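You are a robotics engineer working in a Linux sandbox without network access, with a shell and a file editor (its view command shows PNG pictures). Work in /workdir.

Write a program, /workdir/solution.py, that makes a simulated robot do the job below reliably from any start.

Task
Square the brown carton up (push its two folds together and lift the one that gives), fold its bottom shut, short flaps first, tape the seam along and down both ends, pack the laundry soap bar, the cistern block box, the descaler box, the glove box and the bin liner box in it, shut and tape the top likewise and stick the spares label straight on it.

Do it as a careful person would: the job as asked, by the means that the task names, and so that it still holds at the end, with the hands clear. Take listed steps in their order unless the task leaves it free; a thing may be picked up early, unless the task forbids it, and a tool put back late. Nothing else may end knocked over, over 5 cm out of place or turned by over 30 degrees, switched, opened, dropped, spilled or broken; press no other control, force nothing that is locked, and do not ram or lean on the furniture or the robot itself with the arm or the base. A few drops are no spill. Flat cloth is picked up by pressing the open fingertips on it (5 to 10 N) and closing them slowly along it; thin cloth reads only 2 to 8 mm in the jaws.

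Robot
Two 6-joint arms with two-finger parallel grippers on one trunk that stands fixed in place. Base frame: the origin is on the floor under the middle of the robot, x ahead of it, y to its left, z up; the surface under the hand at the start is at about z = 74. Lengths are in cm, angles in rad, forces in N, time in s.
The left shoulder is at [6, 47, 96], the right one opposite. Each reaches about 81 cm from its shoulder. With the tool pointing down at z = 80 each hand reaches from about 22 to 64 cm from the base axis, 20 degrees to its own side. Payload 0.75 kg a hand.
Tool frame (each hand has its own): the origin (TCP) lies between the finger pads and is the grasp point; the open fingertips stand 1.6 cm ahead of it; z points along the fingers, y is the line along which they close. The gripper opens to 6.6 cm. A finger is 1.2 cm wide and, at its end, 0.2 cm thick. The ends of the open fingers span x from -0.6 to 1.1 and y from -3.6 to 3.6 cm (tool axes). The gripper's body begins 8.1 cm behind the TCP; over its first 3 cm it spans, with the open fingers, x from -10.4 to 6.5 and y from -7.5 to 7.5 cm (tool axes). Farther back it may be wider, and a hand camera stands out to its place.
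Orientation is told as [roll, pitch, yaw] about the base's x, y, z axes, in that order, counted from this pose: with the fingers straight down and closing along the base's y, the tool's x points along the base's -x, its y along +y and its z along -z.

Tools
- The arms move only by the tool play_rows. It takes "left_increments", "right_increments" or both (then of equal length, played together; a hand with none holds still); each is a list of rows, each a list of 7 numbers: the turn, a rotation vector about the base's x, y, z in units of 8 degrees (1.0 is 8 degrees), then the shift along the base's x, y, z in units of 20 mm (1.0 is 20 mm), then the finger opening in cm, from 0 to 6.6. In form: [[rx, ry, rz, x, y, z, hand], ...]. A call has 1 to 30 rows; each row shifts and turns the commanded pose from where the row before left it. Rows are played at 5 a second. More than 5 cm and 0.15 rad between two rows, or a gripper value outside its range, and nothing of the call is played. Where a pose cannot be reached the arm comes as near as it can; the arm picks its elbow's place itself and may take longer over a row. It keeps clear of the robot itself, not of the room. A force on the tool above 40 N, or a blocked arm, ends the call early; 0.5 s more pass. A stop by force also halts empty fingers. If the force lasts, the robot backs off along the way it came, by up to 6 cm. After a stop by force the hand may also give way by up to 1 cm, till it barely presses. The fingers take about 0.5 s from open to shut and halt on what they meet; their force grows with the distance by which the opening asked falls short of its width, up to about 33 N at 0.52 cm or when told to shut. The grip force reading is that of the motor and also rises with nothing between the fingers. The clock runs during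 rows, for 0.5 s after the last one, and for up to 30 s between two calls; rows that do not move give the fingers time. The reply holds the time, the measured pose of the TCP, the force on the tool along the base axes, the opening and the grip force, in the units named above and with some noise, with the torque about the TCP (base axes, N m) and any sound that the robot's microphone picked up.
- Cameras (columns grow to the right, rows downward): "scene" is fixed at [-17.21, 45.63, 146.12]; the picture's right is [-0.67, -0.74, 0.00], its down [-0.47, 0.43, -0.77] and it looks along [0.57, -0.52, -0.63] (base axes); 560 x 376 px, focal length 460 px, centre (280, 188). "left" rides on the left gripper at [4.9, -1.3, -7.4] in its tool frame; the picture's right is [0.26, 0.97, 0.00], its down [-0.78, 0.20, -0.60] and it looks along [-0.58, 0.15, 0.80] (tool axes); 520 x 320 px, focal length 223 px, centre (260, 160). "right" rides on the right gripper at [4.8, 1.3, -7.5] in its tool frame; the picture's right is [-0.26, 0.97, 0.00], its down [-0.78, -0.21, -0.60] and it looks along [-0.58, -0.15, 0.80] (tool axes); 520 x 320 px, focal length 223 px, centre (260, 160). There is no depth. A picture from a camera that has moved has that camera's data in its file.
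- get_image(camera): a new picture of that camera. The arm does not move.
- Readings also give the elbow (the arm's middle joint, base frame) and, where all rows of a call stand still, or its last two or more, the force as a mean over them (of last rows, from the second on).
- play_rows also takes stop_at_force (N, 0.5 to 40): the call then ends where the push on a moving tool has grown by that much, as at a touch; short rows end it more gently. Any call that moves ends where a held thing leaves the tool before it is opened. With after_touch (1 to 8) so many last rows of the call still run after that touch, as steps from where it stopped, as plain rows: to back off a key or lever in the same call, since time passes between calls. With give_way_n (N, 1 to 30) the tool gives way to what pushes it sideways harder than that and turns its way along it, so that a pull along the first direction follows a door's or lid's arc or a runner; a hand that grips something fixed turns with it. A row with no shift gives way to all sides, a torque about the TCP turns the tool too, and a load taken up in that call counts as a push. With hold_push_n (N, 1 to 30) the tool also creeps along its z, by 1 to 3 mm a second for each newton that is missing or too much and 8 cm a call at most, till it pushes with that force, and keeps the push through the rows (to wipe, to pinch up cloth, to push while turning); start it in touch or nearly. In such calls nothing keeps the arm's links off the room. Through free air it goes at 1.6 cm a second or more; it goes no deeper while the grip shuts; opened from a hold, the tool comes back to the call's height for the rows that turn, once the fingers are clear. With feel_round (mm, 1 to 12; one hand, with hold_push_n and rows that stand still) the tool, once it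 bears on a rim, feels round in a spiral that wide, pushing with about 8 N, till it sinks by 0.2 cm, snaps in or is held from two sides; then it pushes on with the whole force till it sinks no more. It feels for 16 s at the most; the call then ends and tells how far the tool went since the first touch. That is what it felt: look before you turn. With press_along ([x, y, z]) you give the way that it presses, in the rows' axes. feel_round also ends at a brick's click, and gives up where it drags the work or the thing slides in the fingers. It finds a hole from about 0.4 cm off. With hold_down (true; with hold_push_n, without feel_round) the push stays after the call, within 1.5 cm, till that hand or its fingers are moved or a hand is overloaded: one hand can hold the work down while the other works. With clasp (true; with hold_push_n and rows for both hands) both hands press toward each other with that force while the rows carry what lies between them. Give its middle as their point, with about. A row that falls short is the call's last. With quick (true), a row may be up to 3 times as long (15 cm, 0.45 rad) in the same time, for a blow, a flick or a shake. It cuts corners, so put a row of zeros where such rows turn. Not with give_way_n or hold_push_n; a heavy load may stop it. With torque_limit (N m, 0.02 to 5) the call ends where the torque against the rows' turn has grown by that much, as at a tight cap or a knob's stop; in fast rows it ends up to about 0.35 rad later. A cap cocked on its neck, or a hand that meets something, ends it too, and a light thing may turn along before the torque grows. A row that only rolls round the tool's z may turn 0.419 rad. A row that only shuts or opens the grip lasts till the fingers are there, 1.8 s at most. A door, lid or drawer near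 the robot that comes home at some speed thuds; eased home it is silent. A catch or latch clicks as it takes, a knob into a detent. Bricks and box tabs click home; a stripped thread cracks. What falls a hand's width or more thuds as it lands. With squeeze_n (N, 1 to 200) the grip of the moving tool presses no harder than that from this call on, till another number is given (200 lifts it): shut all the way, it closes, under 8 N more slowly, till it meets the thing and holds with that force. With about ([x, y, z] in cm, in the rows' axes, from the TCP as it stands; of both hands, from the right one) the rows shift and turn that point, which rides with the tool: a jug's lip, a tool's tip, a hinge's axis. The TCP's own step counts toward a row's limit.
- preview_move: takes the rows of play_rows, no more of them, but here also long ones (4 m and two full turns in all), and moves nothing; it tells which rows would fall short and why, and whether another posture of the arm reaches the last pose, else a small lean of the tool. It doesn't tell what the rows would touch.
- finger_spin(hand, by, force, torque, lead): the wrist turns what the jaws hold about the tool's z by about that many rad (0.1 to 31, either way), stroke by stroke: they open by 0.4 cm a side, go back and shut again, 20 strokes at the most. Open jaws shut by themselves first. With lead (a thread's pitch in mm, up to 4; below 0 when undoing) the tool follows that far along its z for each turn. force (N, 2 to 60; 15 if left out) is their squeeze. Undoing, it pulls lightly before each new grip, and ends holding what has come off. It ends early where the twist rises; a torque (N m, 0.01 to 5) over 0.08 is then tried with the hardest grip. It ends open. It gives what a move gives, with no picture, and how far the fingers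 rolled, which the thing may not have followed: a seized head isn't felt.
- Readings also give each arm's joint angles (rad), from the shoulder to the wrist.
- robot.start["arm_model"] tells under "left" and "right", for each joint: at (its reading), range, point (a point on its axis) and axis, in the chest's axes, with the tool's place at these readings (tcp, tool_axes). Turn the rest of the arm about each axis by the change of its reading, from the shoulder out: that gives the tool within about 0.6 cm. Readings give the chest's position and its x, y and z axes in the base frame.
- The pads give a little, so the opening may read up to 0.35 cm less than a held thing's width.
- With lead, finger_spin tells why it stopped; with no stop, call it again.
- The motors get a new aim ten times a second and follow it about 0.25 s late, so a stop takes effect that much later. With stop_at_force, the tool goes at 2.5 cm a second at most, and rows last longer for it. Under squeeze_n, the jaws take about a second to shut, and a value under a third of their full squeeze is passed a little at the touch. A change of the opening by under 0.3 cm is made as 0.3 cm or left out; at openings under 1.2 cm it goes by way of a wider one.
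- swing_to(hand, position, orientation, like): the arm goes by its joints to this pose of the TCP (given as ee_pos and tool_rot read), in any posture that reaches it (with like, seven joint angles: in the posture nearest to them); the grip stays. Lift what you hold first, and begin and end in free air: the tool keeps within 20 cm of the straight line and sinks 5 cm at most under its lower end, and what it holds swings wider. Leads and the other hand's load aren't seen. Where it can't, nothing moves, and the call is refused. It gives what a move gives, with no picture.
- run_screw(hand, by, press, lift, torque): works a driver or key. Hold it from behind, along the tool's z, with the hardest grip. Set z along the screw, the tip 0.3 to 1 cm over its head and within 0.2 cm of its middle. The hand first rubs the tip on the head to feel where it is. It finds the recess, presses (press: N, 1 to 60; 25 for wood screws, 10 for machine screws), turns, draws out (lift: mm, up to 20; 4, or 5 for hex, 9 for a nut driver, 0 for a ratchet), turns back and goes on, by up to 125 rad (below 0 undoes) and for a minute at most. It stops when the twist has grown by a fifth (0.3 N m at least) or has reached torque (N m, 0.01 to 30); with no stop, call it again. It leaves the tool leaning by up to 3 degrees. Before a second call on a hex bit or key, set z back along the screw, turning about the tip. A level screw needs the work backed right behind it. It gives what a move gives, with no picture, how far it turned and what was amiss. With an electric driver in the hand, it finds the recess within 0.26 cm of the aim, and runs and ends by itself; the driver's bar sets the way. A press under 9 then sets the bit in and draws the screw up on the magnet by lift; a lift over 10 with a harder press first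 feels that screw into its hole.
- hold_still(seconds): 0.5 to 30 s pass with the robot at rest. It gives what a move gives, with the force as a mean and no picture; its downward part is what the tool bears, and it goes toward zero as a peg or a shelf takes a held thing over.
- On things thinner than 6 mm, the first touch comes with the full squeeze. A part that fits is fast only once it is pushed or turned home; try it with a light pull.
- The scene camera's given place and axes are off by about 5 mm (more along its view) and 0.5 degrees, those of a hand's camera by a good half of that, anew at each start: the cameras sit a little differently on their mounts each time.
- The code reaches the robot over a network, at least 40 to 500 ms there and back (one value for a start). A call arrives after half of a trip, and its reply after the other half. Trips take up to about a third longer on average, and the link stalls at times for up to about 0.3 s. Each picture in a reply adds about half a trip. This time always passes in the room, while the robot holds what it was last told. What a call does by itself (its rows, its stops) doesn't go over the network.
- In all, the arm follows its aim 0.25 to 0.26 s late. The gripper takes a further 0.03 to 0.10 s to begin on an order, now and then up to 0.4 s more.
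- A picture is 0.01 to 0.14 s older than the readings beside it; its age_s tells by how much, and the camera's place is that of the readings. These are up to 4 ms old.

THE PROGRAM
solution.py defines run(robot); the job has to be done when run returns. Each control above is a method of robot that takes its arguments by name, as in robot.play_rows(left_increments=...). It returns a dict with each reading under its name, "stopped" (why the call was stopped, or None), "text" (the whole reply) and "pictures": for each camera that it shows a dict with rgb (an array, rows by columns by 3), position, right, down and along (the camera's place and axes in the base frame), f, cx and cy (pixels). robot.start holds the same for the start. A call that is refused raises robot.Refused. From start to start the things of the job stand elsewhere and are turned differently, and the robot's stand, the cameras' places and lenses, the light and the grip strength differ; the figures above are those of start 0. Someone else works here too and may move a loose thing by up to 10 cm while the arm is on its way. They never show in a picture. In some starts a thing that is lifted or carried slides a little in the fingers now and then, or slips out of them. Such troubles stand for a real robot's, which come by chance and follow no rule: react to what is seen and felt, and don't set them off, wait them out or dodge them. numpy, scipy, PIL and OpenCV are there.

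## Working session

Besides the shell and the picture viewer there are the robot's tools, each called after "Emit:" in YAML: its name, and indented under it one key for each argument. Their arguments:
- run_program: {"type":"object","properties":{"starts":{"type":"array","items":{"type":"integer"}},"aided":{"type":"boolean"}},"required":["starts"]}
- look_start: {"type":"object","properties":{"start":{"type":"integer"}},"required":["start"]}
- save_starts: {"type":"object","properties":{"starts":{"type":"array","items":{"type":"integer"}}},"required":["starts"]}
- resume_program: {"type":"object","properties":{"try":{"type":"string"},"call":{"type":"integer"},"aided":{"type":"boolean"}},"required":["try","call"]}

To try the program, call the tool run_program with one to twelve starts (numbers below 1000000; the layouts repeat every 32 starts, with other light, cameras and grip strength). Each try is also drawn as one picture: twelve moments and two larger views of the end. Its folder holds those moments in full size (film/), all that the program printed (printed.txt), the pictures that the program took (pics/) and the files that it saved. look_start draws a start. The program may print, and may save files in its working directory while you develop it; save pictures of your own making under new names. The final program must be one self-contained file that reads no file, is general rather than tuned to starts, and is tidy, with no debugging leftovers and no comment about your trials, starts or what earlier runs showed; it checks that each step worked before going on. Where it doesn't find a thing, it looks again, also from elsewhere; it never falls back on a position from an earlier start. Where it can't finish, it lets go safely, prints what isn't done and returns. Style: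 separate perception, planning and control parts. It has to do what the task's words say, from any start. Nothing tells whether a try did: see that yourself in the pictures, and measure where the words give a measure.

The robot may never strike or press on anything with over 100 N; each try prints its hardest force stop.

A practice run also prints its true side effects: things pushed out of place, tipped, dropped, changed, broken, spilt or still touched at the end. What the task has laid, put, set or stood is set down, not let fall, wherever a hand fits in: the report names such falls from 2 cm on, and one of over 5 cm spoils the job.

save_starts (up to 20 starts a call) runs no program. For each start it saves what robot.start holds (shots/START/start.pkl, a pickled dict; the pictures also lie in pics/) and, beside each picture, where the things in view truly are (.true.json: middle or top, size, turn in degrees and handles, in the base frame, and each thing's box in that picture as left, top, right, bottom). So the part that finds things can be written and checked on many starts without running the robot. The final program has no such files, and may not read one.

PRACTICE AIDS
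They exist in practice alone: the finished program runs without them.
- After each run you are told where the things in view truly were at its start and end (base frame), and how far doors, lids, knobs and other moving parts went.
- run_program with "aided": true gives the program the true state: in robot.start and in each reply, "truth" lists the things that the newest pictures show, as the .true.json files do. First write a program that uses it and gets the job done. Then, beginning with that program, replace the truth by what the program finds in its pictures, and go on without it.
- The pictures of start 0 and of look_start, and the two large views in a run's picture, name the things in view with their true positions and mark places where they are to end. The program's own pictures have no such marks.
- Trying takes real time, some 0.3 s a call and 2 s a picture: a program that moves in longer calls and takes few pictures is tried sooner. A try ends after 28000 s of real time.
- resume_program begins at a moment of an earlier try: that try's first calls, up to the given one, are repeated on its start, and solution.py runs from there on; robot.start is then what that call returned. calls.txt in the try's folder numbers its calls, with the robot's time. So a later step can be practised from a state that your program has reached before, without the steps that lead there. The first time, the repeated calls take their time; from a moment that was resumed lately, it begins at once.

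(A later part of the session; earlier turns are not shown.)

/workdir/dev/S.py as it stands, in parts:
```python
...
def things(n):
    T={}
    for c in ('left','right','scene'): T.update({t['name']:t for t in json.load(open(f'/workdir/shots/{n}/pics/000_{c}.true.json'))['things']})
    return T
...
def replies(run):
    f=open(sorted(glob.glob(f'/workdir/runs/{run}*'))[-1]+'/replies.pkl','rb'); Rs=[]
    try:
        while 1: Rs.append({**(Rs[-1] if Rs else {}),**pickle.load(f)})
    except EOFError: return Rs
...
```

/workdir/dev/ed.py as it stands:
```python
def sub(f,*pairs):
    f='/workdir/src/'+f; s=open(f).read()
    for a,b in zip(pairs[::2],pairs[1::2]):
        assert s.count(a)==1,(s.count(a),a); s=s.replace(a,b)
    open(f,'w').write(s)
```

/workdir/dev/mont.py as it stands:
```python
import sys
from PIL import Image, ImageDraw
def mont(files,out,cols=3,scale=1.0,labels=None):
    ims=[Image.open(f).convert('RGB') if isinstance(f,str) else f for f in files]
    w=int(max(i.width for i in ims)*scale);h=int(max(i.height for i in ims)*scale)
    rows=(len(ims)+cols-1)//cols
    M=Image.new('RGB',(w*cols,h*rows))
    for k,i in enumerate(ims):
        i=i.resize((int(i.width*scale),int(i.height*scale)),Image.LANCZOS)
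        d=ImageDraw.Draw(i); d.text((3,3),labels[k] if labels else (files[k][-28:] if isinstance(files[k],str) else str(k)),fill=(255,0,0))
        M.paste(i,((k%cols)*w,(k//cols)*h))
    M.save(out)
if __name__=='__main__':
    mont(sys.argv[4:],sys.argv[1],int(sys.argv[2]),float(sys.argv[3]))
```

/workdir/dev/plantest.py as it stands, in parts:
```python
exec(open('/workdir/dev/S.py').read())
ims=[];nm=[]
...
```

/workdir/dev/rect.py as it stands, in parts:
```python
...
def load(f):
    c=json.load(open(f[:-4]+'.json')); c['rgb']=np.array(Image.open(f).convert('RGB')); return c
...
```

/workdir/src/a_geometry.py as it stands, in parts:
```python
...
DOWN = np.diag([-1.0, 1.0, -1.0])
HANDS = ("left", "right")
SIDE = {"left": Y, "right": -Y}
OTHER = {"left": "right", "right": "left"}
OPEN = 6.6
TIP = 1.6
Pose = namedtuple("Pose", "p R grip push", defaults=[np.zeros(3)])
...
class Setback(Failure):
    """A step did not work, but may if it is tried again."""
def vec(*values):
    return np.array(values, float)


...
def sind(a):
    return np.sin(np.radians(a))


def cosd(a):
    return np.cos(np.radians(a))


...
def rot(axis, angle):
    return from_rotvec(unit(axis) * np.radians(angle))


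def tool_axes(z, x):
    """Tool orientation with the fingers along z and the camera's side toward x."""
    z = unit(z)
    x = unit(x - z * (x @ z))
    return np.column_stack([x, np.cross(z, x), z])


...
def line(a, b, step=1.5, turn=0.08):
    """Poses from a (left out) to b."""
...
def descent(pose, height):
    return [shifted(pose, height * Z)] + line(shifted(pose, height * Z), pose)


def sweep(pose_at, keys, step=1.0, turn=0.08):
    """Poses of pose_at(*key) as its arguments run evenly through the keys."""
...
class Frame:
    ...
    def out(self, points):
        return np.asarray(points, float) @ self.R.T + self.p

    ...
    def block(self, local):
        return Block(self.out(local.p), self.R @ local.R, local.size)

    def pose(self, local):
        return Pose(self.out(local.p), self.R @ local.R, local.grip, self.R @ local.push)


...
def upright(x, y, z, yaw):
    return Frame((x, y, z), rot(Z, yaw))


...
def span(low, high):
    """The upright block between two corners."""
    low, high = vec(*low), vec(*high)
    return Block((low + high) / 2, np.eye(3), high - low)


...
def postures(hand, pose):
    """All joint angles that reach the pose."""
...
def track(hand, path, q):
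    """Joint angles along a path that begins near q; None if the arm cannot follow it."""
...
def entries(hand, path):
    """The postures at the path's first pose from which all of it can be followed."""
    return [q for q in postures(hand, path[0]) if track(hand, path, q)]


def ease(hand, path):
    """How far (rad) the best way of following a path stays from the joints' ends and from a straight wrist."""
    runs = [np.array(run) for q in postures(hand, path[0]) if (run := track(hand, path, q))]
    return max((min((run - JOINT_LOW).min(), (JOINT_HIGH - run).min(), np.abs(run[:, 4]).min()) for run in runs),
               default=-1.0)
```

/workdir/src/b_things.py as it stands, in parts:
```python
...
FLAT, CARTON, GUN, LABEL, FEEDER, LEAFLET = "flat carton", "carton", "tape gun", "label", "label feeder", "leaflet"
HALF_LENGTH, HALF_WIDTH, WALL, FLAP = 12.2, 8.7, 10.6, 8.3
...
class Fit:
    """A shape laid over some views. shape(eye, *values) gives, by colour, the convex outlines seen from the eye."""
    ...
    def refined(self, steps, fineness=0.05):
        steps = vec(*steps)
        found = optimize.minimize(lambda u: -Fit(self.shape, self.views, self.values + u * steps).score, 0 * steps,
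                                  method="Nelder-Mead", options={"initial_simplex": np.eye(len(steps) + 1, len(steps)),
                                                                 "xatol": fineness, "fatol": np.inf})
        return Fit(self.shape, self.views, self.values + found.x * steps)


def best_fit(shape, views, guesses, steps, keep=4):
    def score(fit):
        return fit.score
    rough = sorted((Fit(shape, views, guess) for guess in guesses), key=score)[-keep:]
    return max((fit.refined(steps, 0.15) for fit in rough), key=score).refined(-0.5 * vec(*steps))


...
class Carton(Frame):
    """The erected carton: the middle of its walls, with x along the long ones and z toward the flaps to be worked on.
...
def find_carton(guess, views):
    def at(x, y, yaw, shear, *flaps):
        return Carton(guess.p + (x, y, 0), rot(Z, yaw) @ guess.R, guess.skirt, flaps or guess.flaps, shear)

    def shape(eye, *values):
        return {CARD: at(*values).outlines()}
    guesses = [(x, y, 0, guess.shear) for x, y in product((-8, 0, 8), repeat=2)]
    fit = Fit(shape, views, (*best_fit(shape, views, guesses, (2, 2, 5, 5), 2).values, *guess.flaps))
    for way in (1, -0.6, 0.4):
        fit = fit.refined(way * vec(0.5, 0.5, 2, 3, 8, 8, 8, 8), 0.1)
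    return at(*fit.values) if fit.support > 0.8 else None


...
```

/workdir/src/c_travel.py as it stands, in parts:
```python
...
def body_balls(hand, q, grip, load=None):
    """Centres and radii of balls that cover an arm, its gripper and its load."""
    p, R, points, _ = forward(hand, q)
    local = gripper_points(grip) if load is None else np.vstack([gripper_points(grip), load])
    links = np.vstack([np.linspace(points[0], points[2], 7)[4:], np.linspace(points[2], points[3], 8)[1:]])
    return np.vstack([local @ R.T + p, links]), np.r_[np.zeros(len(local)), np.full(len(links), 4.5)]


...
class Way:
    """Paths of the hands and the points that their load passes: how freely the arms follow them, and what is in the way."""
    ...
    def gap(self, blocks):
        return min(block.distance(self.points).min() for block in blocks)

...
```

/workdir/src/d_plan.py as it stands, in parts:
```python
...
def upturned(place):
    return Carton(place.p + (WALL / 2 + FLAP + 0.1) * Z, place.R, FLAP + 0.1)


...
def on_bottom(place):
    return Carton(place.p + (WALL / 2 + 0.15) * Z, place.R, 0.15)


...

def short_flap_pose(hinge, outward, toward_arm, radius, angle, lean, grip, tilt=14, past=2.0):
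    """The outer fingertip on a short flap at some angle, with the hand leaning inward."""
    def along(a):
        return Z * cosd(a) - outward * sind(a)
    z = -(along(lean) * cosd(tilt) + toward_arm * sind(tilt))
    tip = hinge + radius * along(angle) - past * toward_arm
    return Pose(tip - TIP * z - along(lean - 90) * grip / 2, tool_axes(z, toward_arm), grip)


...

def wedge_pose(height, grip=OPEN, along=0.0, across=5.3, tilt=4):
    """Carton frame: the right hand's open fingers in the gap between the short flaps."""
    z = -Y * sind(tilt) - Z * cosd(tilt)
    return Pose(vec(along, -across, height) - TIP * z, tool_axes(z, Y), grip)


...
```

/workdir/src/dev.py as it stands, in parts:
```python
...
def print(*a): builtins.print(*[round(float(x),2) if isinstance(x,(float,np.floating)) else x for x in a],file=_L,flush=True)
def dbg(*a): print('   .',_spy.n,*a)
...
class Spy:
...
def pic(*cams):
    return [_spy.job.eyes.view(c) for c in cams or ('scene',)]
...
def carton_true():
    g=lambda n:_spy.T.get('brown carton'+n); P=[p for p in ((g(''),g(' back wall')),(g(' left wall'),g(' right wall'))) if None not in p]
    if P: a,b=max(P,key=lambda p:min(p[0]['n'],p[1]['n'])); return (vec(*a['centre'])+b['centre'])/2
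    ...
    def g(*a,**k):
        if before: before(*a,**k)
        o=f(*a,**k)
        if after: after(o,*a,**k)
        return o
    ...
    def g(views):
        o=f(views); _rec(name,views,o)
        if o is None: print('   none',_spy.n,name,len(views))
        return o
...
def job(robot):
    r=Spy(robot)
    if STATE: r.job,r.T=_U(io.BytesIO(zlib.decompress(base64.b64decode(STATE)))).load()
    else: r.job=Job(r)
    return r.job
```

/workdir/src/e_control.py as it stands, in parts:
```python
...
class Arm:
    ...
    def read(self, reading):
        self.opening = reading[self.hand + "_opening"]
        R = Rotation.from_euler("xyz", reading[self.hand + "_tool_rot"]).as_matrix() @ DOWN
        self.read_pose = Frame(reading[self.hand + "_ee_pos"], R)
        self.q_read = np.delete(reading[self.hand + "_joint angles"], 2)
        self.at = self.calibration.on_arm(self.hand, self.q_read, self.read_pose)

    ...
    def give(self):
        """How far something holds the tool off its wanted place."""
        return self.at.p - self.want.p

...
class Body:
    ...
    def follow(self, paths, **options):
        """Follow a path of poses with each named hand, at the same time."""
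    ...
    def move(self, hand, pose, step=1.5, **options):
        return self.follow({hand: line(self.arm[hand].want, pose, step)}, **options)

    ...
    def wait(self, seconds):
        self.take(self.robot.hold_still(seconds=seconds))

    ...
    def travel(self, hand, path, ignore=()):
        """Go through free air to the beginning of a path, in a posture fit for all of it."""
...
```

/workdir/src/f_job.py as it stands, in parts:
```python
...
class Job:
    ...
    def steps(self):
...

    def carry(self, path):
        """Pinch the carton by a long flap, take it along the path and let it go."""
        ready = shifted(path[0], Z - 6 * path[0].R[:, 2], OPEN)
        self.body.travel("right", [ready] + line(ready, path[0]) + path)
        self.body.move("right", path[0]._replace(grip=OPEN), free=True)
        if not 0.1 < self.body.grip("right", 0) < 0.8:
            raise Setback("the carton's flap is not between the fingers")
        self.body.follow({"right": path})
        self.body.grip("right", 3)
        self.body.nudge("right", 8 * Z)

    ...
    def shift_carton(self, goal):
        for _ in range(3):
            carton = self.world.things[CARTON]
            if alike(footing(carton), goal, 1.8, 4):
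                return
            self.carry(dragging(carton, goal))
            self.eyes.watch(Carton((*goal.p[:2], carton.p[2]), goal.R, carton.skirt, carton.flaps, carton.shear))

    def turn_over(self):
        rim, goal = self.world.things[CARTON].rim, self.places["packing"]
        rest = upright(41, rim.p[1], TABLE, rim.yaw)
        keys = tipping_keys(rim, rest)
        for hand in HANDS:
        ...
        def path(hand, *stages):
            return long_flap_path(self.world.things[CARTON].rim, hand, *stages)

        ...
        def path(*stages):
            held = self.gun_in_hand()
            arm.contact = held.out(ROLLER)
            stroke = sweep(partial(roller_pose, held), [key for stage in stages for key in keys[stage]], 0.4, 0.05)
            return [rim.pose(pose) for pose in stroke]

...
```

```bash
cd /workdir; cat > dev/r <<'E'
#!/usr/bin/env python3
"""r RUN a b [hand]: readings"""
import sys,glob,pickle,numpy as np
np.set_printoptions(precision=1,suppress=True,linewidth=200)
d=sorted(glob.glob(f'/workdir/runs/{sys.argv[1]}*'))[-1]; f=open(d+'/replies.pkl','rb'); Rs=[]
try:
    while 1: Rs.append(pickle.load(f))
except EOFError: pass
calls=[l.split() for l in open(d+'/calls.txt') if l[0].isdigit() or l.strip()[0].isdigit()]; off=int(calls[-1][0])-(len(Rs)-1); kind={int(c[0]):c[-1] for c in calls}
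for n in range(int(sys.argv[2]),int(sys.argv[3])+1):
    o=Rs[n-off]
    if kind.get(n)=='get_image': continue
    print(n,kind.get(n,'')[:5],o.get('clock'),*[f"{h[0]}{np.array(o[h+'_ee_pos'])} F{np.array(o[h+'_contact_force']).round().astype(int)} o{o[h+'_opening']}" for h in (sys.argv[4:] or ('left','right'))],o.get('heard') or '')
E
chmod +x dev/r; dev/r 088 106 133 right; dev/r 088 153 163; ls runs/088*/pics/*.png | wc -l; dev/v 5 0.6 -15:
```

```text
107 play_ 287.9 r[ 25.1  -4.7 107.2] F[-4 -8 -2] o3.99 
108 play_ 289.7 r[ 25.   -4.7 100.1] F[0 1 3] o3.99 
109 play_ 291.1 r[ 24.9  -4.7 100. ] F[0 0 3] o0.27 
110 play_ 295.2 r[31.8 -6.1 94.4] F[6 8 6] o5.05 
111 play_ 299.2 r[32.1 -6.  90.6] F[2 0 6] o6.54 
112 hold_ 307.8 r[31.9 -6.  90.5] F[2 1 5] o6.57 
113 play_ 311.9 r[ 32.6  -6.2 105.5] F[-3 -5 -4] o6.57 
114 play_ 316.2 r[ 45.5 -30.  106. ] F[-9 -1 -2] o6.57 
116 play_ 318.9 r[ 30.  -31.2 106.7] F[6 0 1] o6.57 
118 play_ 321.6 r[ 30.  -31.2 106.7] F[ 5 -1  1] o6.57 
120 play_ 324.3 r[ 30.  -31.2 106.7] F[6 0 3] o6.57 
123 play_ 331.5 r[ 47.5  -5.3 107.3] F[-8 -9 -4] o6.57 
124 play_ 333.3 r[47.3 -5.3 99.5] F[4 5 1] o6.57 
125 play_ 334.9 r[47.2 -5.3 99.5] F[-1  0 -1] o0.3 
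126 play_ 338.9 r[39.7 -4.2 94.9] F[1 3 0] o6.61 
127 play_ 342.6 r[42.9 -5.  93.6] F[-3 -6 22] o6.61 
128 hold_ 351.2 r[42.9 -5.  93.6] F[-2 -5 21] o6.61 
129 play_ 355.3 r[ 40.5  -5.1 105.5] F[-9 -9 -6] o6.61 
130 play_ 360.0 r[ 45.4 -30.4 105.8] F[-1  0  2] o6.61 
132 play_ 362.7 r[ 29.9 -31.4 106.6] F[ 6 -1  2] o6.61 
154 play_ 400.8 l[ 29.7  17.4 106.7] F[ 6 -4  2] o6.57 r[ 32.7 -26.8 111.2] F[-5 -2 -4] o6.61 
155 play_ 405.2 l[ 29.7  17.4 106.7] F[ 6 -4  2] o6.57 r[ 35.8 -12.  105.9] F[-4 -6 -4] o6.61 
156 play_ 407.6 l[ 29.7  17.4 106.7] F[ 6 -3  2] o6.57 r[ 35.9 -11.9  98.7] F[1 0 4] o6.61 
157 play_ 411.6 l[ 41.5  14.9 105.9] F[0 0 3] o2.01 r[ 35.9 -11.9  98.7] F[0 1 4] o6.61 
158 swing 413.0 l[ 36.4   4.5 109.2] F[-2  1  2] o2.01 r[ 35.9 -11.9  98.6] F[2 1 2] o6.61 
159 play_ 416.1 l[ 24.8  -0.4 106.8] F[ 1 -1  2] o2.01 r[ 35.9 -11.9  98.6] F[0 0 4] o6.61 
160 play_ 418.5 l[ 24.8  -0.4 106.8] F[ 1 -3  2] o2.01 r[ 35.8 -12.   92.3] F[1 1 4] o6.57 
161 play_ 423.7 l[ 25.   -7.9 102.6] F[-8 18 20] o1.75 r[ 36.6 -12.8  92.2] F[ 1 -5  4] o6.57 
162 play_ 428.4 l[ 25.2  -8.  102.6] F[-5 10 20] o1.71 r[ 38.9 -12.2 106.8] F[-6 -6 -3] o3.04 
163 play_ 430.0 l[ 25.4  -9.9 104.7] F[ 0 -1 -2] o6.31 r[ 38.9 -12.2 106.8] F[-1 -2 -1] o3.04 
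52
/workdir/runs/088_start10 15
```

View /workdir/v/a.png

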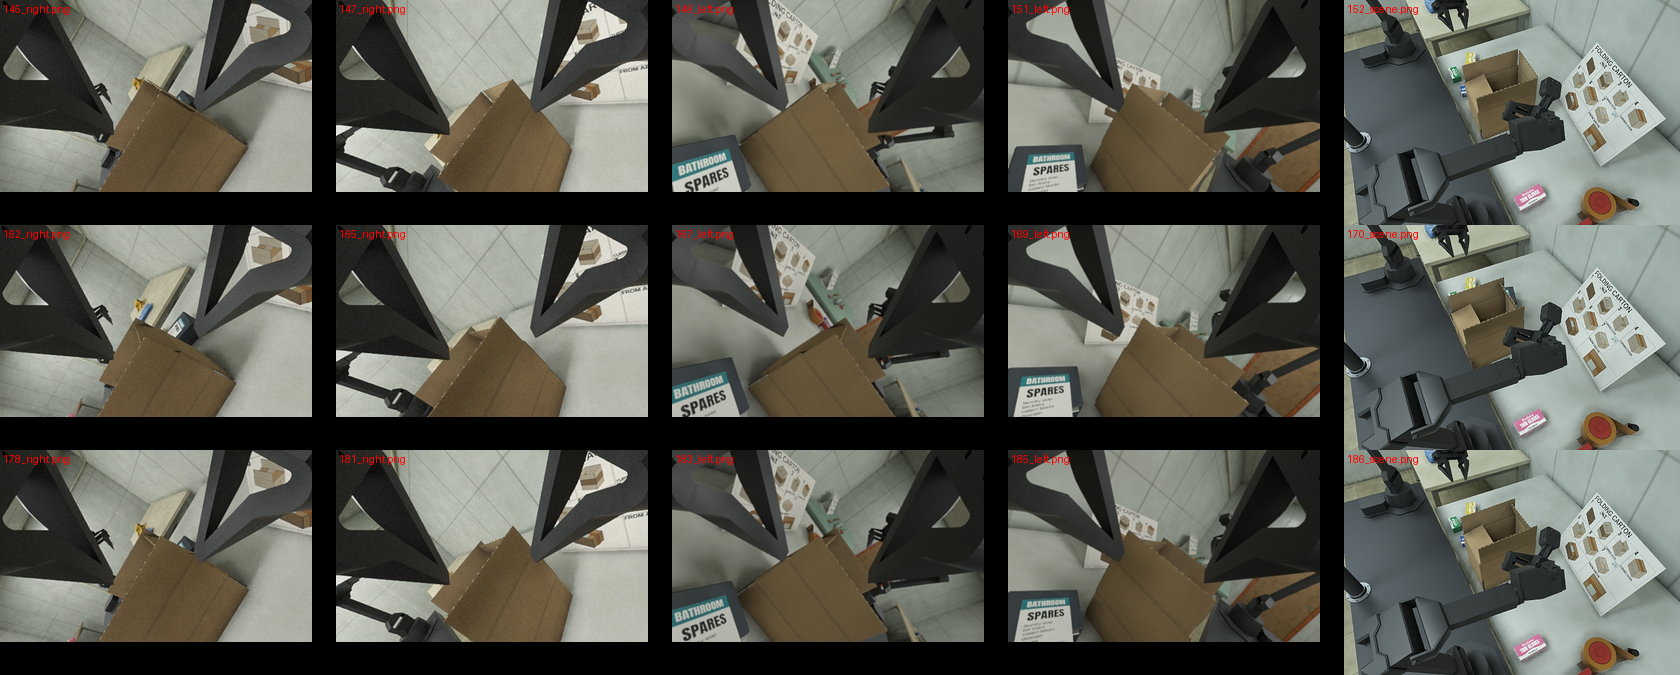

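```bash
cd /workdir; export OMP_NUM_THREADS=1 OPENBLAS_NUM_THREADS=1; PYTHONPATH=dev python3 - <<'E'
from ed import sub
s=open('src/d_plan.py').read()
a=s.index('def short_flap_pose'); b=s.index('def wedge_pose')
s=s[:a]+'''def steadying_path(carton, hand, end):
    """Down to where the hand pinches the long flap of its side, near one end of the carton."""
    R = rot(Y, -35 * (end < 0)) @ DOWN
    tips = end * 8.5 * X + SIDE[hand][1] * HALF_WIDTH * carton.across + (FLAP - 2.8) * Z
    return [carton.rim.pose(pose) for pose in descent(Pose(tips - TIP * R[:, 2], R, 4), 6)]


def short_flap_paths(carton, hand, end, most):
    """By stages: with the outer fingertip bend the near (-1) or far (1) flap in by `most`, and let it spring back."""
    outward, toward_arm = end * np.cross(carton.across, Z), SIDE[hand][1] * carton.across

    def along(angle):
        return Z * cosd(angle) - outward * sind(angle)

    def pose_at(angle, lean, tilt):
        z = -along(lean) * cosd(tilt) - toward_arm * sind(tilt)
        tip = end * HALF_LENGTH * X + 5.5 * along(angle) - 1.5 * toward_arm
        return carton.rim.pose(Pose(tip - TIP * z - along(lean - 90) * OPEN / 2, tool_axes(z, toward_arm), OPEN))
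    lean = 18 * (end > 0)
    over = sweep(pose_at, [(-25, lean, 22), (30, lean, 22), (80, 0, 14), (most, 0, 14)], 0.7)
    back = sweep(pose_at, [(most, 0, 14), (55, 0, 14)])
    return {"over": descent(over[0], 7) + over, "back": back + descent(back[-1], 7)[::-1]}


'''+s[b:]
open('src/d_plan.py','w').write(s)
E
cat >> dev/S.py <<'E'
def hh(hand,path,other,opose):
    """least gap between two arms"""
    qo=max(postures(other,opose),key=lambda q:q[4]); c,r=body_balls(other,qo,opose.grip); g=[]
    for q0 in entries(hand,path):
        g.append(round(min((cdist(a,c)-r-b[:,None]).min() for a,b in (body_balls(hand,q,p.grip) for q,p in zip(track(hand,path,q0),path))),1))
    return g
E
cat > /tmp/t.py <<'E'
exec(open('/workdir/dev/S.py').read())
for C in (upturned(upright(35,-6.5,74,1)),upturned(upright(35,-8.5,74,1)),upturned(upright(36.5,-5,74,1)),on_bottom(upright(40.7,-6.5,74,-3)),on_bottom(upright(41.7,-9,74,-3))):
  for sh in (0,-10):
    C=Carton(C.p,C.R,C.skirt,shear=sh); o=[]
    for hand,end in (('left',-1),('right',1)):
        P=short_flap_paths(C,hand,end,130); H=steadying_path(C,OTHER[hand],-end); fl=[C.rim.block(span((-12,s*8.7-.1,0),(12,s*8.7+.1,8.4))) for s in (1,-1)]
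        o.append(f"{hand} {[round(ease(hand,p),2) for p in P.values()]} hold {ease(OTHER[hand],H):.2f} hh {hh(hand,P['over'],OTHER[hand],H[-1]._replace(grip=0))} flaps {Way([(hand,P['over'])]).gap(fl):.1f}".replace('np.float64',''))
    print(C.p,sh,*o)
E
python3 /tmp/t.py
```

```text
[35.  -6.5 87.7] 0 left [(0.35), -1.0] hold 0.30 hh [(2.5)] flaps 1.3 right [(0.62), (0.55)] hold 0.63 hh [(4.1)] flaps 1.0
[35.  -6.5 87.7] -10 left [-1.0, -1.0] hold 0.34 hh [] flaps 1.6 right [(0.6), (0.55)] hold 0.64 hh [(3.9)] flaps 1.6
[35.  -8.5 87.7] 0 left [-1.0, -1.0] hold 0.34 hh [] flaps 1.3 right [(0.67), (0.59)] hold 0.59 hh [(4.1)] flaps 1.0
[35.  -8.5 87.7] -10 left [-1.0, -1.0] hold 0.37 hh [] flaps 1.6 right [(0.65), (0.6)] hold 0.60 hh [(3.9)] flaps 1.6
[36.5 -5.  87.7] 0 left [(0.4), -1.0] hold -1.00 hh [(2.5)] flaps 1.3 right [(0.54), (0.45)] hold 0.67 hh [(4.1)] flaps 1.0
[36.5 -5.  87.7] -10 left [-1.0, -1.0] hold 0.25 hh [] flaps 1.6 right [(0.51), -1.0] hold 0.68 hh [(3.9)] flaps 1.6
[40.7  -6.5  79.45] 0 left [-1.0, -1.0] hold 0.48 hh [] flaps 1.3 right [(0.39), (0.39)] hold 0.72 hh [(4.1)] flaps 1.0
[40.7  -6.5  79.45] -10 left [-1.0, -1.0] hold 0.52 hh [] flaps 1.6 right [(0.36), (0.36)] hold 0.70 hh [(3.9)] flaps 1.6
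[41.7  -9.   79.45] 0 left [-1.0, -1.0] hold 0.50 hh [] flaps 1.3 right [(0.42), (0.42)] hold 0.64 hh [(4.1)] flaps 1.0
[41.7  -9.   79.45] -10 left [-1.0, -1.0] hold 0.54 hh [] flaps 1.6 right [(0.4), (0.4)] hold 0.61 hh [(3.9)] flaps 1.6
```

```bash
cd /workdir; export OMP_NUM_THREADS=1 OPENBLAS_NUM_THREADS=1; PYTHONPATH=dev python3 - <<'E'
from ed import sub
sub('d_plan.py','''along(lean - 90) * OPEN / 2, tool_axes(z, toward_arm), OPEN))
    lean = 18 * (end > 0)
    over = sweep(pose_at, [(-25, lean, 22), (30, lean, 22), (80, 0, 14), (most, 0, 14)], 0.7)
    back = sweep(pose_at, [(most, 0, 14), (55, 0, 14)])
    return {"over": descent(over[0], 7) + over, "back": back + descent(back[-1], 7)[::-1]}''','''along(lean - 90) * grip / 2, tool_axes(z, toward_arm), grip))
    grip, first, last = (OPEN, 18, 3) if end > 0 else (0, -25, -14)
    over = sweep(pose_at, [(-25, first, 22), (30, first, 22), (80, last, 14), (most, last, 14)], 0.7)
    back = sweep(pose_at, [(most, last, 14), (80, last, 14), (50, last, 22)])
    return {"over": descent(over[0], 6) + over, "back": back + descent(back[-1], 7)[::-1]}''',
'with the outer fingertip bend','with a fingertip bend',
'rot(Y, -35 * (end < 0)) @ DOWN','rot(Y, -35 if end < 0 else -10) @ DOWN')
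sub('f_job.py','''        carton = self.world.things[CARTON]
        paths = short_flap_paths(carton, end, bend)
        self.body.travel("right", sum(paths.values(), []))
        self.body.follow({"right": paths["reach"]})
        self.body.grip("right", 0)
        self.body.follow({"right": paths["over"]})
        self.body.wait(8)
        self.body.follow({"right": paths["back"]})
        carton.flaps[int(end > 0)] = 50
''','''        """One hand bends the flap in and waits till it is creased; the other keeps the light carton from sliding."""
        carton, hand = self.world.things[CARTON], HANDS[end > 0]
        paths, hold = short_flap_paths(carton, hand, end, bend), steadying_path(carton, OTHER[hand], -end)
        self.pinch(OTHER[hand], hold)
        self.body.travel(hand, paths["over"] + paths["back"])
        self.body.follow({hand: paths["over"]})
        self.body.wait(6)
        folded = np.linalg.norm(self.arm[hand].give) < 1.5
        dbg(self.arm[hand].give)
        self.body.follow({hand: paths["back"]})
        self.body.grip(OTHER[hand], hold[0].grip)
        self.body.follow({OTHER[hand]: hold[::-1]})
        if not folded:
            raise Setback("a short flap does not fold")
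        carton.flaps[int(end > 0)] = 65
''','''    def carry(self, path):''','''    def pinch(self, hand, reach, onward=()):
        self.body.travel(hand, [*reach, *onward])
        self.body.follow({hand: reach}, free=True)
        if not 0.1 < self.body.grip(hand, 0) < 0.8:
            raise Setback("the carton's flap is not between the fingers")

    def carry(self, path):''','''        self.body.travel("right", [ready] + line(ready, path[0]) + path)
        self.body.move("right", path[0]._replace(grip=OPEN), free=True)
        if not 0.1 < self.body.grip("right", 0) < 0.8:
            raise Setback("the carton's flap is not between the fingers")
''','''        self.pinch("right", [ready] + line(ready, path[0]._replace(grip=OPEN)), path)
''')
sub('b_things.py','''guess.skirt, flaps or guess.flaps, shear)''','''guess.skirt, (*guess.flaps[:2], *flaps), shear)''',
'''    guesses = [(x, y, 0, guess.shear) for x, y in product((-8, 0, 8), repeat=2)]
    fit = Fit(shape, views, (*best_fit(shape, views, guesses, (2, 2, 5, 5), 2).values, *guess.flaps))
    for way in (1, -0.6, 0.4):
        fit = fit.refined(way * vec(0.5, 0.5, 2, 3, 8, 8, 8, 8), 0.1)
''','''    guesses = [(x, y, 0, guess.shear, *guess.flaps[2:]) for x, y in product((-8, 0, 8), repeat=2)]
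    fit = best_fit(shape, views, guesses, (2, 2, 5, 5, 3, 3), 2).refined((0.5, 0.5, 2, 3, 6, 6))
''')
E
sed -i 's/for sh in (0,-10)/for sh in (5,-12)/' /tmp/t.py; python3 /tmp/t.py
```

```text
[35.  -6.5 87.7] 5 left [(0.52), (0.52)] hold 0.51 hh [(6.2)] flaps 0.8 right [(0.65), (0.65)] hold 0.62 hh [(4.5)] flaps 0.2
[35.  -6.5 87.7] -12 left [(0.5), (0.5)] hold 0.55 hh [(2.5)] flaps 0.9 right [(0.61), (0.61)] hold 0.64 hh [(3.8)] flaps 1.4
[35.  -8.5 87.7] 5 left [(0.44), (0.44)] hold 0.55 hh [(6.2)] flaps 0.8 right [(0.7), (0.7)] hold 0.58 hh [(4.5)] flaps 0.2
[35.  -8.5 87.7] -12 left [(0.41), (0.41)] hold 0.58 hh [(2.5)] flaps 0.9 right [(0.66), (0.66)] hold 0.60 hh [(3.8)] flaps 1.4
[36.5 -5.  87.7] 5 left [(0.56), (0.56)] hold 0.45 hh [(6.2)] flaps 0.8 right [(0.58), (0.58)] hold 0.66 hh [(4.5)] flaps 0.2
[36.5 -5.  87.7] -12 left [(0.54), (0.54)] hold 0.50 hh [(2.5)] flaps 0.9 right [(0.53), (0.53)] hold 0.68 hh [(3.8)] flaps 1.4
[40.7  -6.5  79.45] 5 left [(0.38), (0.38)] hold 0.60 hh [(6.2)] flaps 0.8 right [(0.42), (0.42)] hold 0.73 hh [(4.5)] flaps 0.2
[40.7  -6.5  79.45] -12 left [(0.36), (0.36)] hold 0.67 hh [(2.5)] flaps 0.9 right [(0.38), (0.38)] hold 0.69 hh [(3.8)] flaps 1.4
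[41.7  -9.   79.45] 5 left [(0.26), (0.26)] hold 0.63 hh [(6.2)] flaps 0.8 right [(0.45), (0.45)] hold 0.64 hh [(4.5)] flaps 0.2
[41.7  -9.   79.45] -12 left [(0.23), (0.23)] hold 0.69 hh [(2.5)] flaps 0.9 right [(0.41), (0.41)] hold 0.61 hh [(3.8)] flaps 1.4
```

```bash
cd /workdir; cat > dev/go <<'E'
#!/bin/bash
# go [RUN CALL STEP]
cd /workdir; dev/b $1 $2 <<F
def run(robot):
    J=job(robot)
    for n,s in J.steps()[${3:-0}:$4]: s()
F
E
chmod +x dev/go; dev/go 088 106 3
```

```text
(no output)
```

Emit:
resume_program:
  try: "088_start10"
  call: 106
  aided: true

```text
start 10: the program ran to its end; ended at 316 s after 10 calls; force stops 0; side effects: none; picture: runs/089_start10/film.png
truly, at the start (base frame, cm): brown carton middle [38.3, -12.6, 74.2], turned -81.0 degrees; laundry soap bar middle [36.8, 33.6, 75.7], turned 66.0 degrees; brown carton inside top [33.6, -13.3, 82.8], turned -81.0 degrees; cistern block box middle [28.8, 13.2, 75.5], turned -10.0 degrees; descaler box middle [25.2, 26.7, 75.8], turned -92.0 degrees; glove box middle [28.2, -46.0, 75.9], turned 1.0 degrees; bin liner box middle [47.2, -48.7, 76.0], turned 1.0 degrees; spares label middle [44.1, 13.5, 81.5], turned -108.0 degrees; brown carton back bottom flap middle [31.3, -30.8, 75.2], turned to 0.0 degrees (shut 90.0, open 0.0); brown carton back wall middle [40.9, -29.3, 75.2], turned to 178.0 degrees (shut 90.0, open 0.0); brown carton front bottom flap middle [28.7, -14.0, 74.2], turned to 0.0 degrees (shut 90.0, open 0.0); brown carton left bottom flap middle [28.6, -10.5, 74.9], turned to 0.0 degrees (shut 90.0, open 0.0); brown carton left wall middle [37.7, -9.1, 74.9], turned to 2.0 degrees (shut 90.0, open 0.0); brown carton back top flap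 middle [50.4, -27.9, 75.2], turned to 0.0 degrees (shut 90.0, open 0.0); brown carton front top flap middle [47.8, -11.1, 74.2], turned to 0.0 degrees (shut 90.0, open 0.0); brown carton left top flap middle [46.9, -7.7, 74.9], turned to 0.0 degrees (shut 90.0, open 0.0)
truly, at the end (base frame, cm): brown carton middle [47.2, -2.0, 87.9], turned 173.0 degrees; laundry soap bar middle [36.8, 33.6, 75.7], turned 66.0 degrees; brown carton inside top [46.1, -10.6, 92.6], turned 173.0 degrees; cistern block box middle [28.8, 13.2, 75.5], turned -10.0 degrees; descaler box middle [25.2, 26.7, 75.8], turned -92.0 degrees; glove box middle [28.2, -46.1, 75.9], turned 1.0 degrees; spares label middle [44.1, 13.5, 81.5], turned -108.0 degrees; brown carton back bottom flap middle [38.0, -16.6, 97.5], turned to 0.4 degrees (shut 90.0, open 0.0); brown carton left bottom flap middle [54.6, -11.0, 97.1], turned to 0.0 degrees (shut 90.0, open 0.0); brown carton front bottom flap middle [47.2, -2.0, 97.5], turned to 1.1 degrees (shut 90.0, open 0.0); brown carton back wall middle [38.0, -16.7, 87.9], turned to 115.1 degrees (shut 90.0, open 0.0); brown carton left wall middle [54.6, -11.0, 87.9], turned to 64.9 degrees (shut 90.0, open 0.0); brown carton back top flap middle [38.0, -16.6, 78.3], turned to 0.5 degrees (shut 90.0, open 0.0); brown carton left top flap middle [54.6, -11.0, 78.7], turned to 0.0 degrees (shut 90.0, open 0.0); brown carton front top flap middle [47.2, -2.0, 78.3], turned to 0.1 degrees (shut 90.0, open 0.0); label feeder middle [46.5, 12.7, 77.7], turned -108.0 degrees
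truly, parts that move: brown carton back bottom flap turns from 90 (shut) to 0 (open) degrees: 0 at the start, -2.3 to 0.9 on the way, 0.4 at the end; brown carton back wall turns from 90 (shut) to 0 (open) degrees: 178 at the start, 45 to 178 on the way, 115.1 at the end; brown carton front bottom flap turns from 90 (shut) to 0 (open) degrees: 0 at the start, 0 to 1.1 on the way, 1.1 at the end; brown carton left bottom flap turns from 90 (shut) to 0 (open) degrees: 0 at the start, 0 to 0 on the way, 0 at the end; brown carton left wall turns from 90 (shut) to 0 (open) degrees: 2 at the start, 2 to 135 on the way, 64.9 at the end; brown carton back top flap turns from 90 (shut) to 0 (open) degrees: 0 at the start, 0 to 0.5 on the way, 0.5 at the end; brown carton front top flap turns from 90 (shut) to 0 (open) degrees: 0 at the start, 0 to 0.2 on the way, 0.1 at the end; brown carton left top flap turns from 90 (shut) to 0 (open) degrees: 0 at the start, 0 to 0 on the way, 0 at the end
```

```bash
cd /workdir; dev/l 300
```

```text
/workdir/runs/089_start10 116 316.1 s play_rows
106 shut_and_tape bottom 140 78
106 fold_short_flap -1 140
   . 113 [ 1.28 -0.28  2.65]
EXC Setback('a short flap does not fold') [('run', 2071), ('g', 2033), ('shut_and_tape', 1826), ('g', 2033), ('fold_short_flap', 1849)]
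```

```bash
cd /workdir; dev/r 089 107 116; ls runs/089*/film; python3 - <<'E'
import sys,glob; sys.path.insert(0,'dev')
from mont import mont; from PIL import Image
f=sorted(glob.glob('runs/089*/film/*.png'))
mont([Image.open(x).convert('RGB') for x in f[:12]],'v/a.png',4,0.7,[x.split('/')[-1] for x in f[:12]])
E
```

```text
107 play_ 287.7 l[ 29.9  17.4 106.6] F[ 6 -2  3] o6.57 r[ 43.5 -15.2 106.4] F[-7 -8 -5] o3.99 
108 play_ 289.5 l[ 29.9  17.4 106.6] F[ 7 -3  2] o6.57 r[ 43.7 -15.2 100.1] F[4 3 2] o3.99 
109 play_ 290.6 l[ 29.9  17.4 106.6] F[ 7 -3  1] o6.57 r[ 43.7 -15.1  99.9] F[4 5 2] o0.27 
110 play_ 294.9 l[ 20.8  -7.9 106.1] F[-2 10 -3] o0.0 r[ 43.7 -15.1  99.9] F[3 4 3] o0.27 
111 play_ 298.7 l[26.  -9.3 98.9] F[-5 11 -2] o0.0 r[ 44.  -15.4  99.9] F[4 3 2] o0.23 
112 play_ 302.4 l[28.2 -9.4 93.1] F[ 5 -7 14] o0.0 r[ 44.2 -15.6  99.9] F[5 3 3] o0.27 
113 hold_ 309.0 l[28.2 -9.4 93.1] F[ 4 -7 14] o0.0 r[ 44.2 -15.6  99.9] F[5 2 2] o0.27 
114 play_ 313.0 l[ 27.9  -9.  105.2] F[-6 13 -6] o0.0 r[ 44.1 -15.6  99.9] F[4 4 3] o0.27 
115 play_ 314.3 l[ 27.9  -9.  105.2] F[-5 13 -5] o0.0 r[ 43.9 -15.3  99.9] F[3 3 2] o4.07 
116 play_ 316.1 l[ 27.9  -9.  105.2] F[-6 14 -5] o0.0 r[ 43.7 -15.2 106.2] F[-5 -6 -4] o4.07 
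00_0s.png
01_19s.png
02_40s.png
03_61s.png
04_79s.png
05_102s.png
06_119s.png
07_170s.png
08_201s.png
09_242s.png
10_283s.png
11_316s.png
```

View /workdir/v/a.png

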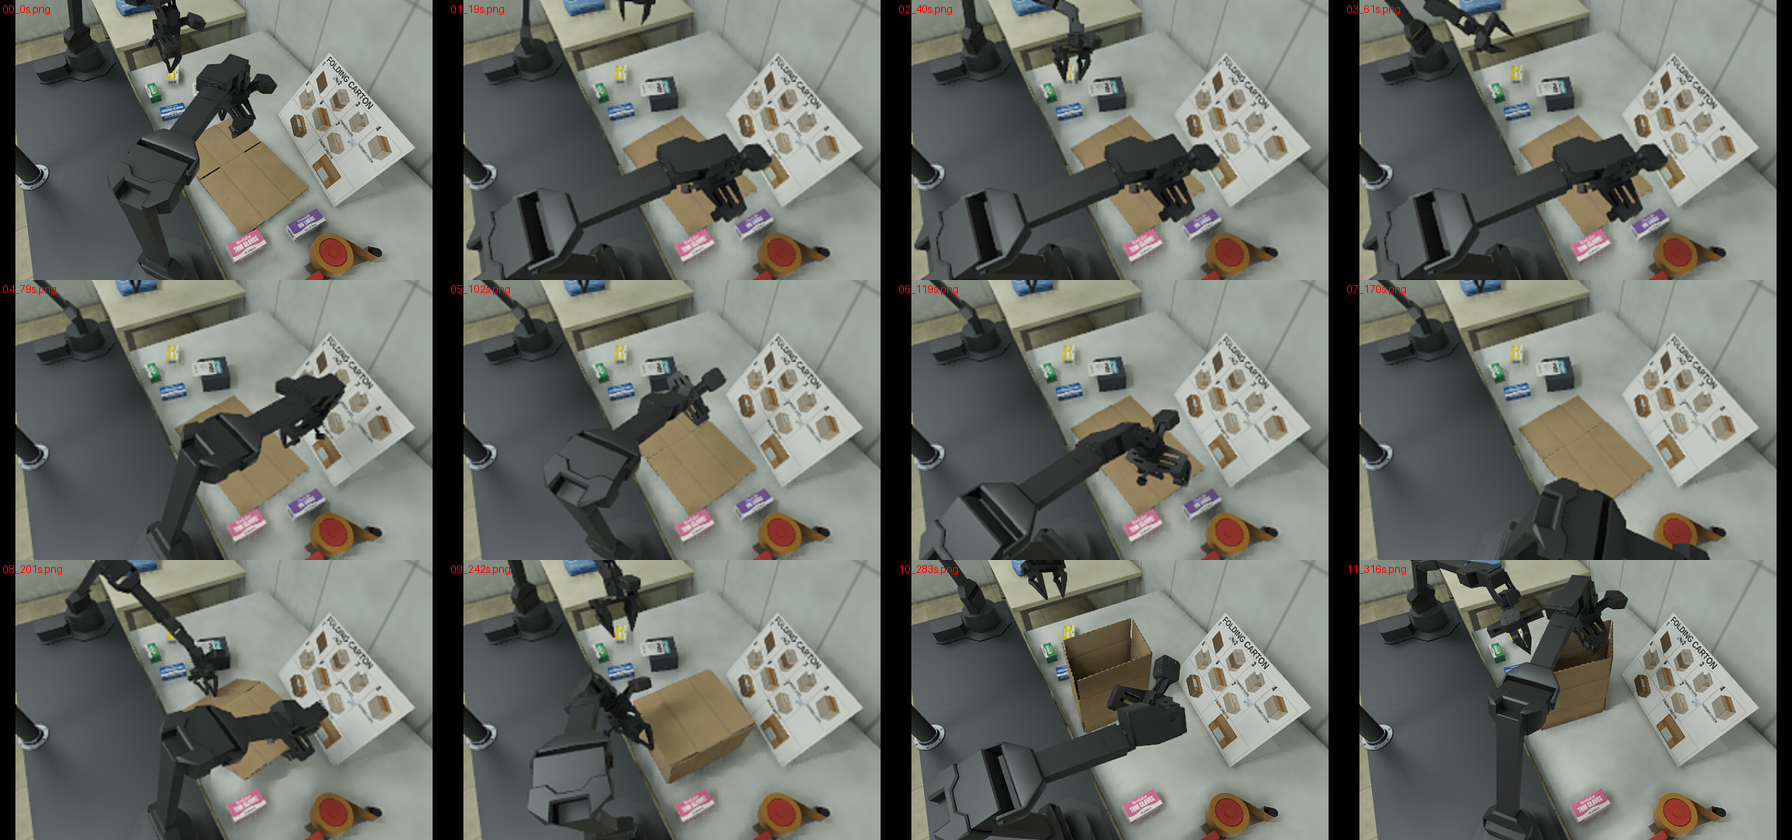

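```bash
cd /workdir; cat > /tmp/oldflap.py <<'E'
def short_flap_pose(hinge, outward, toward_arm, radius, angle, lean, grip, tilt=14, past=2.0):
    def along(a):
        return Z * cosd(a) - outward * sind(a)
    z = -(along(lean) * cosd(tilt) + toward_arm * sind(tilt))
    tip = hinge + radius * along(angle) - past * toward_arm
    return Pose(tip - TIP * z - along(lean - 90) * grip / 2, tool_axes(z, toward_arm), grip)
def st(J,tag,*cams):
    pic(*cams); T=_spy.T; b=J.body
    print(_spy.n,tag,carton_true(),T['brown carton']['yaw'],T['brown carton']['tilt'],' '.join(''.join(w[0] for w in n.split()[2:4])+f"{t['now']:.1f}" for n,t in sorted(T.items()) if 'now' in t and abs(t['now'])>.4),*[f"{h[0]}{b.arm[h].give.round(1)} {b.arm[h].opening}" for h in HANDS[1:]])
E
(cat /tmp/oldflap.py; cat <<'E'
def run(robot):
    J=job(robot); b=J.body; carton=J.world.things[CARTON]; end=1
    lean, outward = 25, end * carton.R @ np.cross(carton.across, Z)
    P = partial(short_flap_pose, carton.rim.out(end * HALF_LENGTH * X), outward, -carton.R @ carton.across)
    K=[(5.5, 0, lean, 0),(5.5,12,25,0), (5.5, lean, lean, 0),(5.5,37,35,0),(5.5,50,45,0), (5.5, 62, 55, 0), (5.5, 68, 42, OPEN),(5.5, 80, 15, OPEN)]
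    R=descent(P(*K[0])._replace(grip=6.5),7); b.travel('right',R); b.follow({'right':R}); st(J,'at','scene','left'); b.grip('right',0); st(J,'grip','scene','left')
    for k in zip(K,K[1:]): b.follow({'right':sweep(P,k)}); st(J,k[1][1],'scene','left')
    print([(n,t['size']) for n,t in _spy.T.items() if 'carton' in n and 'size' in t])
E
) | dev/b 088 122
```

```text
(no output)
```

Emit:
resume_program:
  try: "088_start10"
  call: 122
  aided: true

```text
start 10: the program ran to its end; ended at 346 s after 28 calls; force stops 0; side effects: sp carton left bottom is still touched; picture: runs/090_start10/film.png
truly, at the start (base frame, cm): brown carton middle [38.3, -12.6, 74.2], turned -81.0 degrees; laundry soap bar middle [36.8, 33.6, 75.7], turned 66.0 degrees; brown carton inside top [33.6, -13.3, 82.8], turned -81.0 degrees; cistern block box middle [28.8, 13.2, 75.5], turned -10.0 degrees; descaler box middle [25.2, 26.7, 75.8], turned -92.0 degrees; glove box middle [28.2, -46.0, 75.9], turned 1.0 degrees; bin liner box middle [47.2, -48.7, 76.0], turned 1.0 degrees; spares label middle [44.1, 13.5, 81.5], turned -108.0 degrees; brown carton back bottom flap middle [31.3, -30.8, 75.2], turned to 0.0 degrees (shut 90.0, open 0.0); brown carton back wall middle [40.9, -29.3, 75.2], turned to 178.0 degrees (shut 90.0, open 0.0); brown carton front bottom flap middle [28.7, -14.0, 74.2], turned to 0.0 degrees (shut 90.0, open 0.0); brown carton left bottom flap middle [28.6, -10.5, 74.9], turned to 0.0 degrees (shut 90.0, open 0.0); brown carton left wall middle [37.7, -9.1, 74.9], turned to 2.0 degrees (shut 90.0, open 0.0); brown carton back top flap middle [50.4, -27.9, 75.2], turned to 0.0 degrees (shut 90.0, open 0.0); brown carton front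 top flap middle [47.8, -11.1, 74.2], turned to 0.0 degrees (shut 90.0, open 0.0); brown carton left top flap middle [46.9, -7.7, 74.9], turned to 0.0 degrees (shut 90.0, open 0.0)
truly, at the end (base frame, cm): brown carton middle [31.8, 1.8, 87.9], turned 177.0 degrees; laundry soap bar middle [36.8, 33.6, 75.7], turned 66.0 degrees; brown carton inside top [31.4, -6.9, 92.6], turned 177.0 degrees; descaler box middle [25.2, 26.7, 75.8], turned -92.0 degrees; glove box middle [28.2, -46.1, 75.9], turned 1.0 degrees; spares label middle [44.1, 13.5, 81.5], turned -108.0 degrees; brown carton left bottom flap middle [41.2, -7.3, 96.7], turned to 26.7 degrees (shut 90.0, open 0.0); brown carton left wall middle [43.2, -7.5, 87.9], turned to 87.4 degrees (shut 90.0, open 0.0); brown carton front bottom flap middle [31.8, 1.8, 97.5], turned to 0.4 degrees (shut 90.0, open 0.0); brown carton back bottom flap middle [30.1, -15.6, 97.5], turned to -1.5 degrees (shut 90.0, open 0.0); brown carton back wall middle [30.2, -15.5, 87.9], turned to 92.6 degrees (shut 90.0, open 0.0); brown carton right bottom flap middle [23.0, -6.6, 93.8], turned to 76.4 degrees (shut 90.0, open 0.0); brown carton left top flap middle [43.2, -7.5, 78.7], turned to 0.0 degrees (shut 90.0, open 0.0); brown carton front top flap middle [31.8, 1.7, 78.3], turned to 1.0 degrees (shut 90.0, open 0.0); brown carton back top flap middle [30.2, -15.4, 78.3], turned to 0.4 degrees (shut 90.0, open 0.0); label feeder middle [46.5, 12.7, 77.7], turned -108.0 degrees
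truly, parts that move: brown carton back bottom flap turns from 90 (shut) to 0 (open) degrees: 0 at the start, -2.8 to 0.1 on the way, -1.5 at the end; brown carton back wall turns from 90 (shut) to 0 (open) degrees: 178 at the start, 92 to 178 on the way, 92.6 at the end; brown carton front bottom flap turns from 90 (shut) to 0 (open) degrees: 0 at the start, 0 to 1.1 on the way, 0.4 at the end; brown carton left bottom flap turns from 90 (shut) to 0 (open) degrees: 0 at the start, 0 to 53.6 on the way, 26.7 at the end; brown carton left wall turns from 90 (shut) to 0 (open) degrees: 2 at the start, 2 to 88 on the way, 87.4 at the end; brown carton back top flap turns from 90 (shut) to 0 (open) degrees: 0 at the start, 0 to 1.2 on the way, 0.4 at the end; brown carton front top flap turns from 90 (shut) to 0 (open) degrees: 0 at the start, 0 to 1.1 on the way, 1 at the end; brown carton left top flap turns from 90 (shut) to 0 (open) degrees: 0 at the start, 0 to 0 on the way, 0 at the end
```

```bash
cd /workdir; dev/l 700; dev/v 5 0.6 scene
```

```text
/workdir/runs/090_start10 150 346.4 s get_image
126 at [35.65 -6.95 87.9 ] 178.0 90 bb-1.5 bt1.2 bw92.2 fb1.1 lw87.8 rb76.4 rw87.8 r[-0.2  0.  -0.6] 6.57
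129 grip [37.25 -7.25 88.  ] 179.0 90 bb-1.5 bt1.2 bw92.5 fb1.1 lb19.6 lw87.5 rb76.2 rw87.5 r[-0.2 -0.  -0.6] 0.27
132 12 [36.7  -7.35 88.1 ] 178.0 90 bb-1.5 bt1.2 bw92.0 fb1.1 lb21.0 lw88.0 rb76.2 rw88.0 r[ 0.2 -0.4 -0.4] 0.27
135 25 [35.4  -7.25 87.9 ] 178.0 90 bb-1.5 bt1.2 bw92.4 fb1.1 lb22.0 lw87.6 rb76.2 rw87.6 r[ 0.2 -0.3 -0.4] 0.27
138 37 [35.15 -7.25 87.9 ] 178.0 90 bb-1.5 bt1.2 bw92.6 fb1.1 lb32.4 lw87.4 rb76.2 rw87.4 r[ 0.1 -0.4 -0.3] 0.27
141 50 [35.05 -7.2  87.9 ] 178.0 90 bb-1.5 bt1.1 bw92.5 fb0.8 lb43.0 lw87.5 rb76.2 rw87.5 r[ 0.1 -0.4  0. ] 0.23
144 62 [35.05 -7.05 87.9 ] 178.0 90 bb-1.5 bw92.6 ft1.1 lb53.6 lw87.5 rb76.3 rw87.4 r[ 0.1 -0.2  0.2] 0.23
147 68 [32.7  -6.95 87.9 ] 177.0 90 bb-1.5 bw92.6 ft1.1 lb37.1 lw87.5 rb76.4 rw87.4 r[ 0.5 -0.2  0.4] 6.61
150 80 [31.   -6.85 87.9 ] 177.0 90 bb-1.5 bw92.6 ft1.0 lb26.7 lw87.4 rb76.4 rw87.4 r[ 0.4 -0.3  0.2] 6.61
[('brown carton', [24.0, 10.6, 0.4]), ('brown carton inside', [22.8, 15.8]), ('carton leaflet', [42.0, 19.3, 26.5])]
/workdir/runs/090_start10 10
```

```bash
cd /workdir; (cat /tmp/oldflap.py; cat <<'E'
def run(robot):
    J=job(robot); b=J.body; carton=J.world.things[CARTON]; end=1
    lean, outward = 25, end * carton.R @ np.cross(carton.across, Z)
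    P = partial(short_flap_pose, carton.rim.out(end * HALF_LENGTH * X), outward, -carton.R @ carton.across)
    K=[(6, 0, lean, 0), (6, lean, lean, 0),(6, 58, 55, 0), (6,72,50,0),(6,85,45,0),(6,98,40,0),(5.8, 98, 30, 3),(5.5, 98, 10, OPEN),(5.5,135,0,OPEN)]
    R=descent(P(*K[0])._replace(grip=6.5),7); b.travel('right',R); b.follow({'right':R},free=True); b.grip('right',0)
    for i,k in enumerate(zip(K,K[1:])):
        if i==2: b.grip('right',0,squeeze_n=4); st(J,'soft')
        b.follow({'right':sweep(P,k)}); st(J,k[1][1],'scene','left')
E
) | dev/b 088 122
```

```text
(no output)
```

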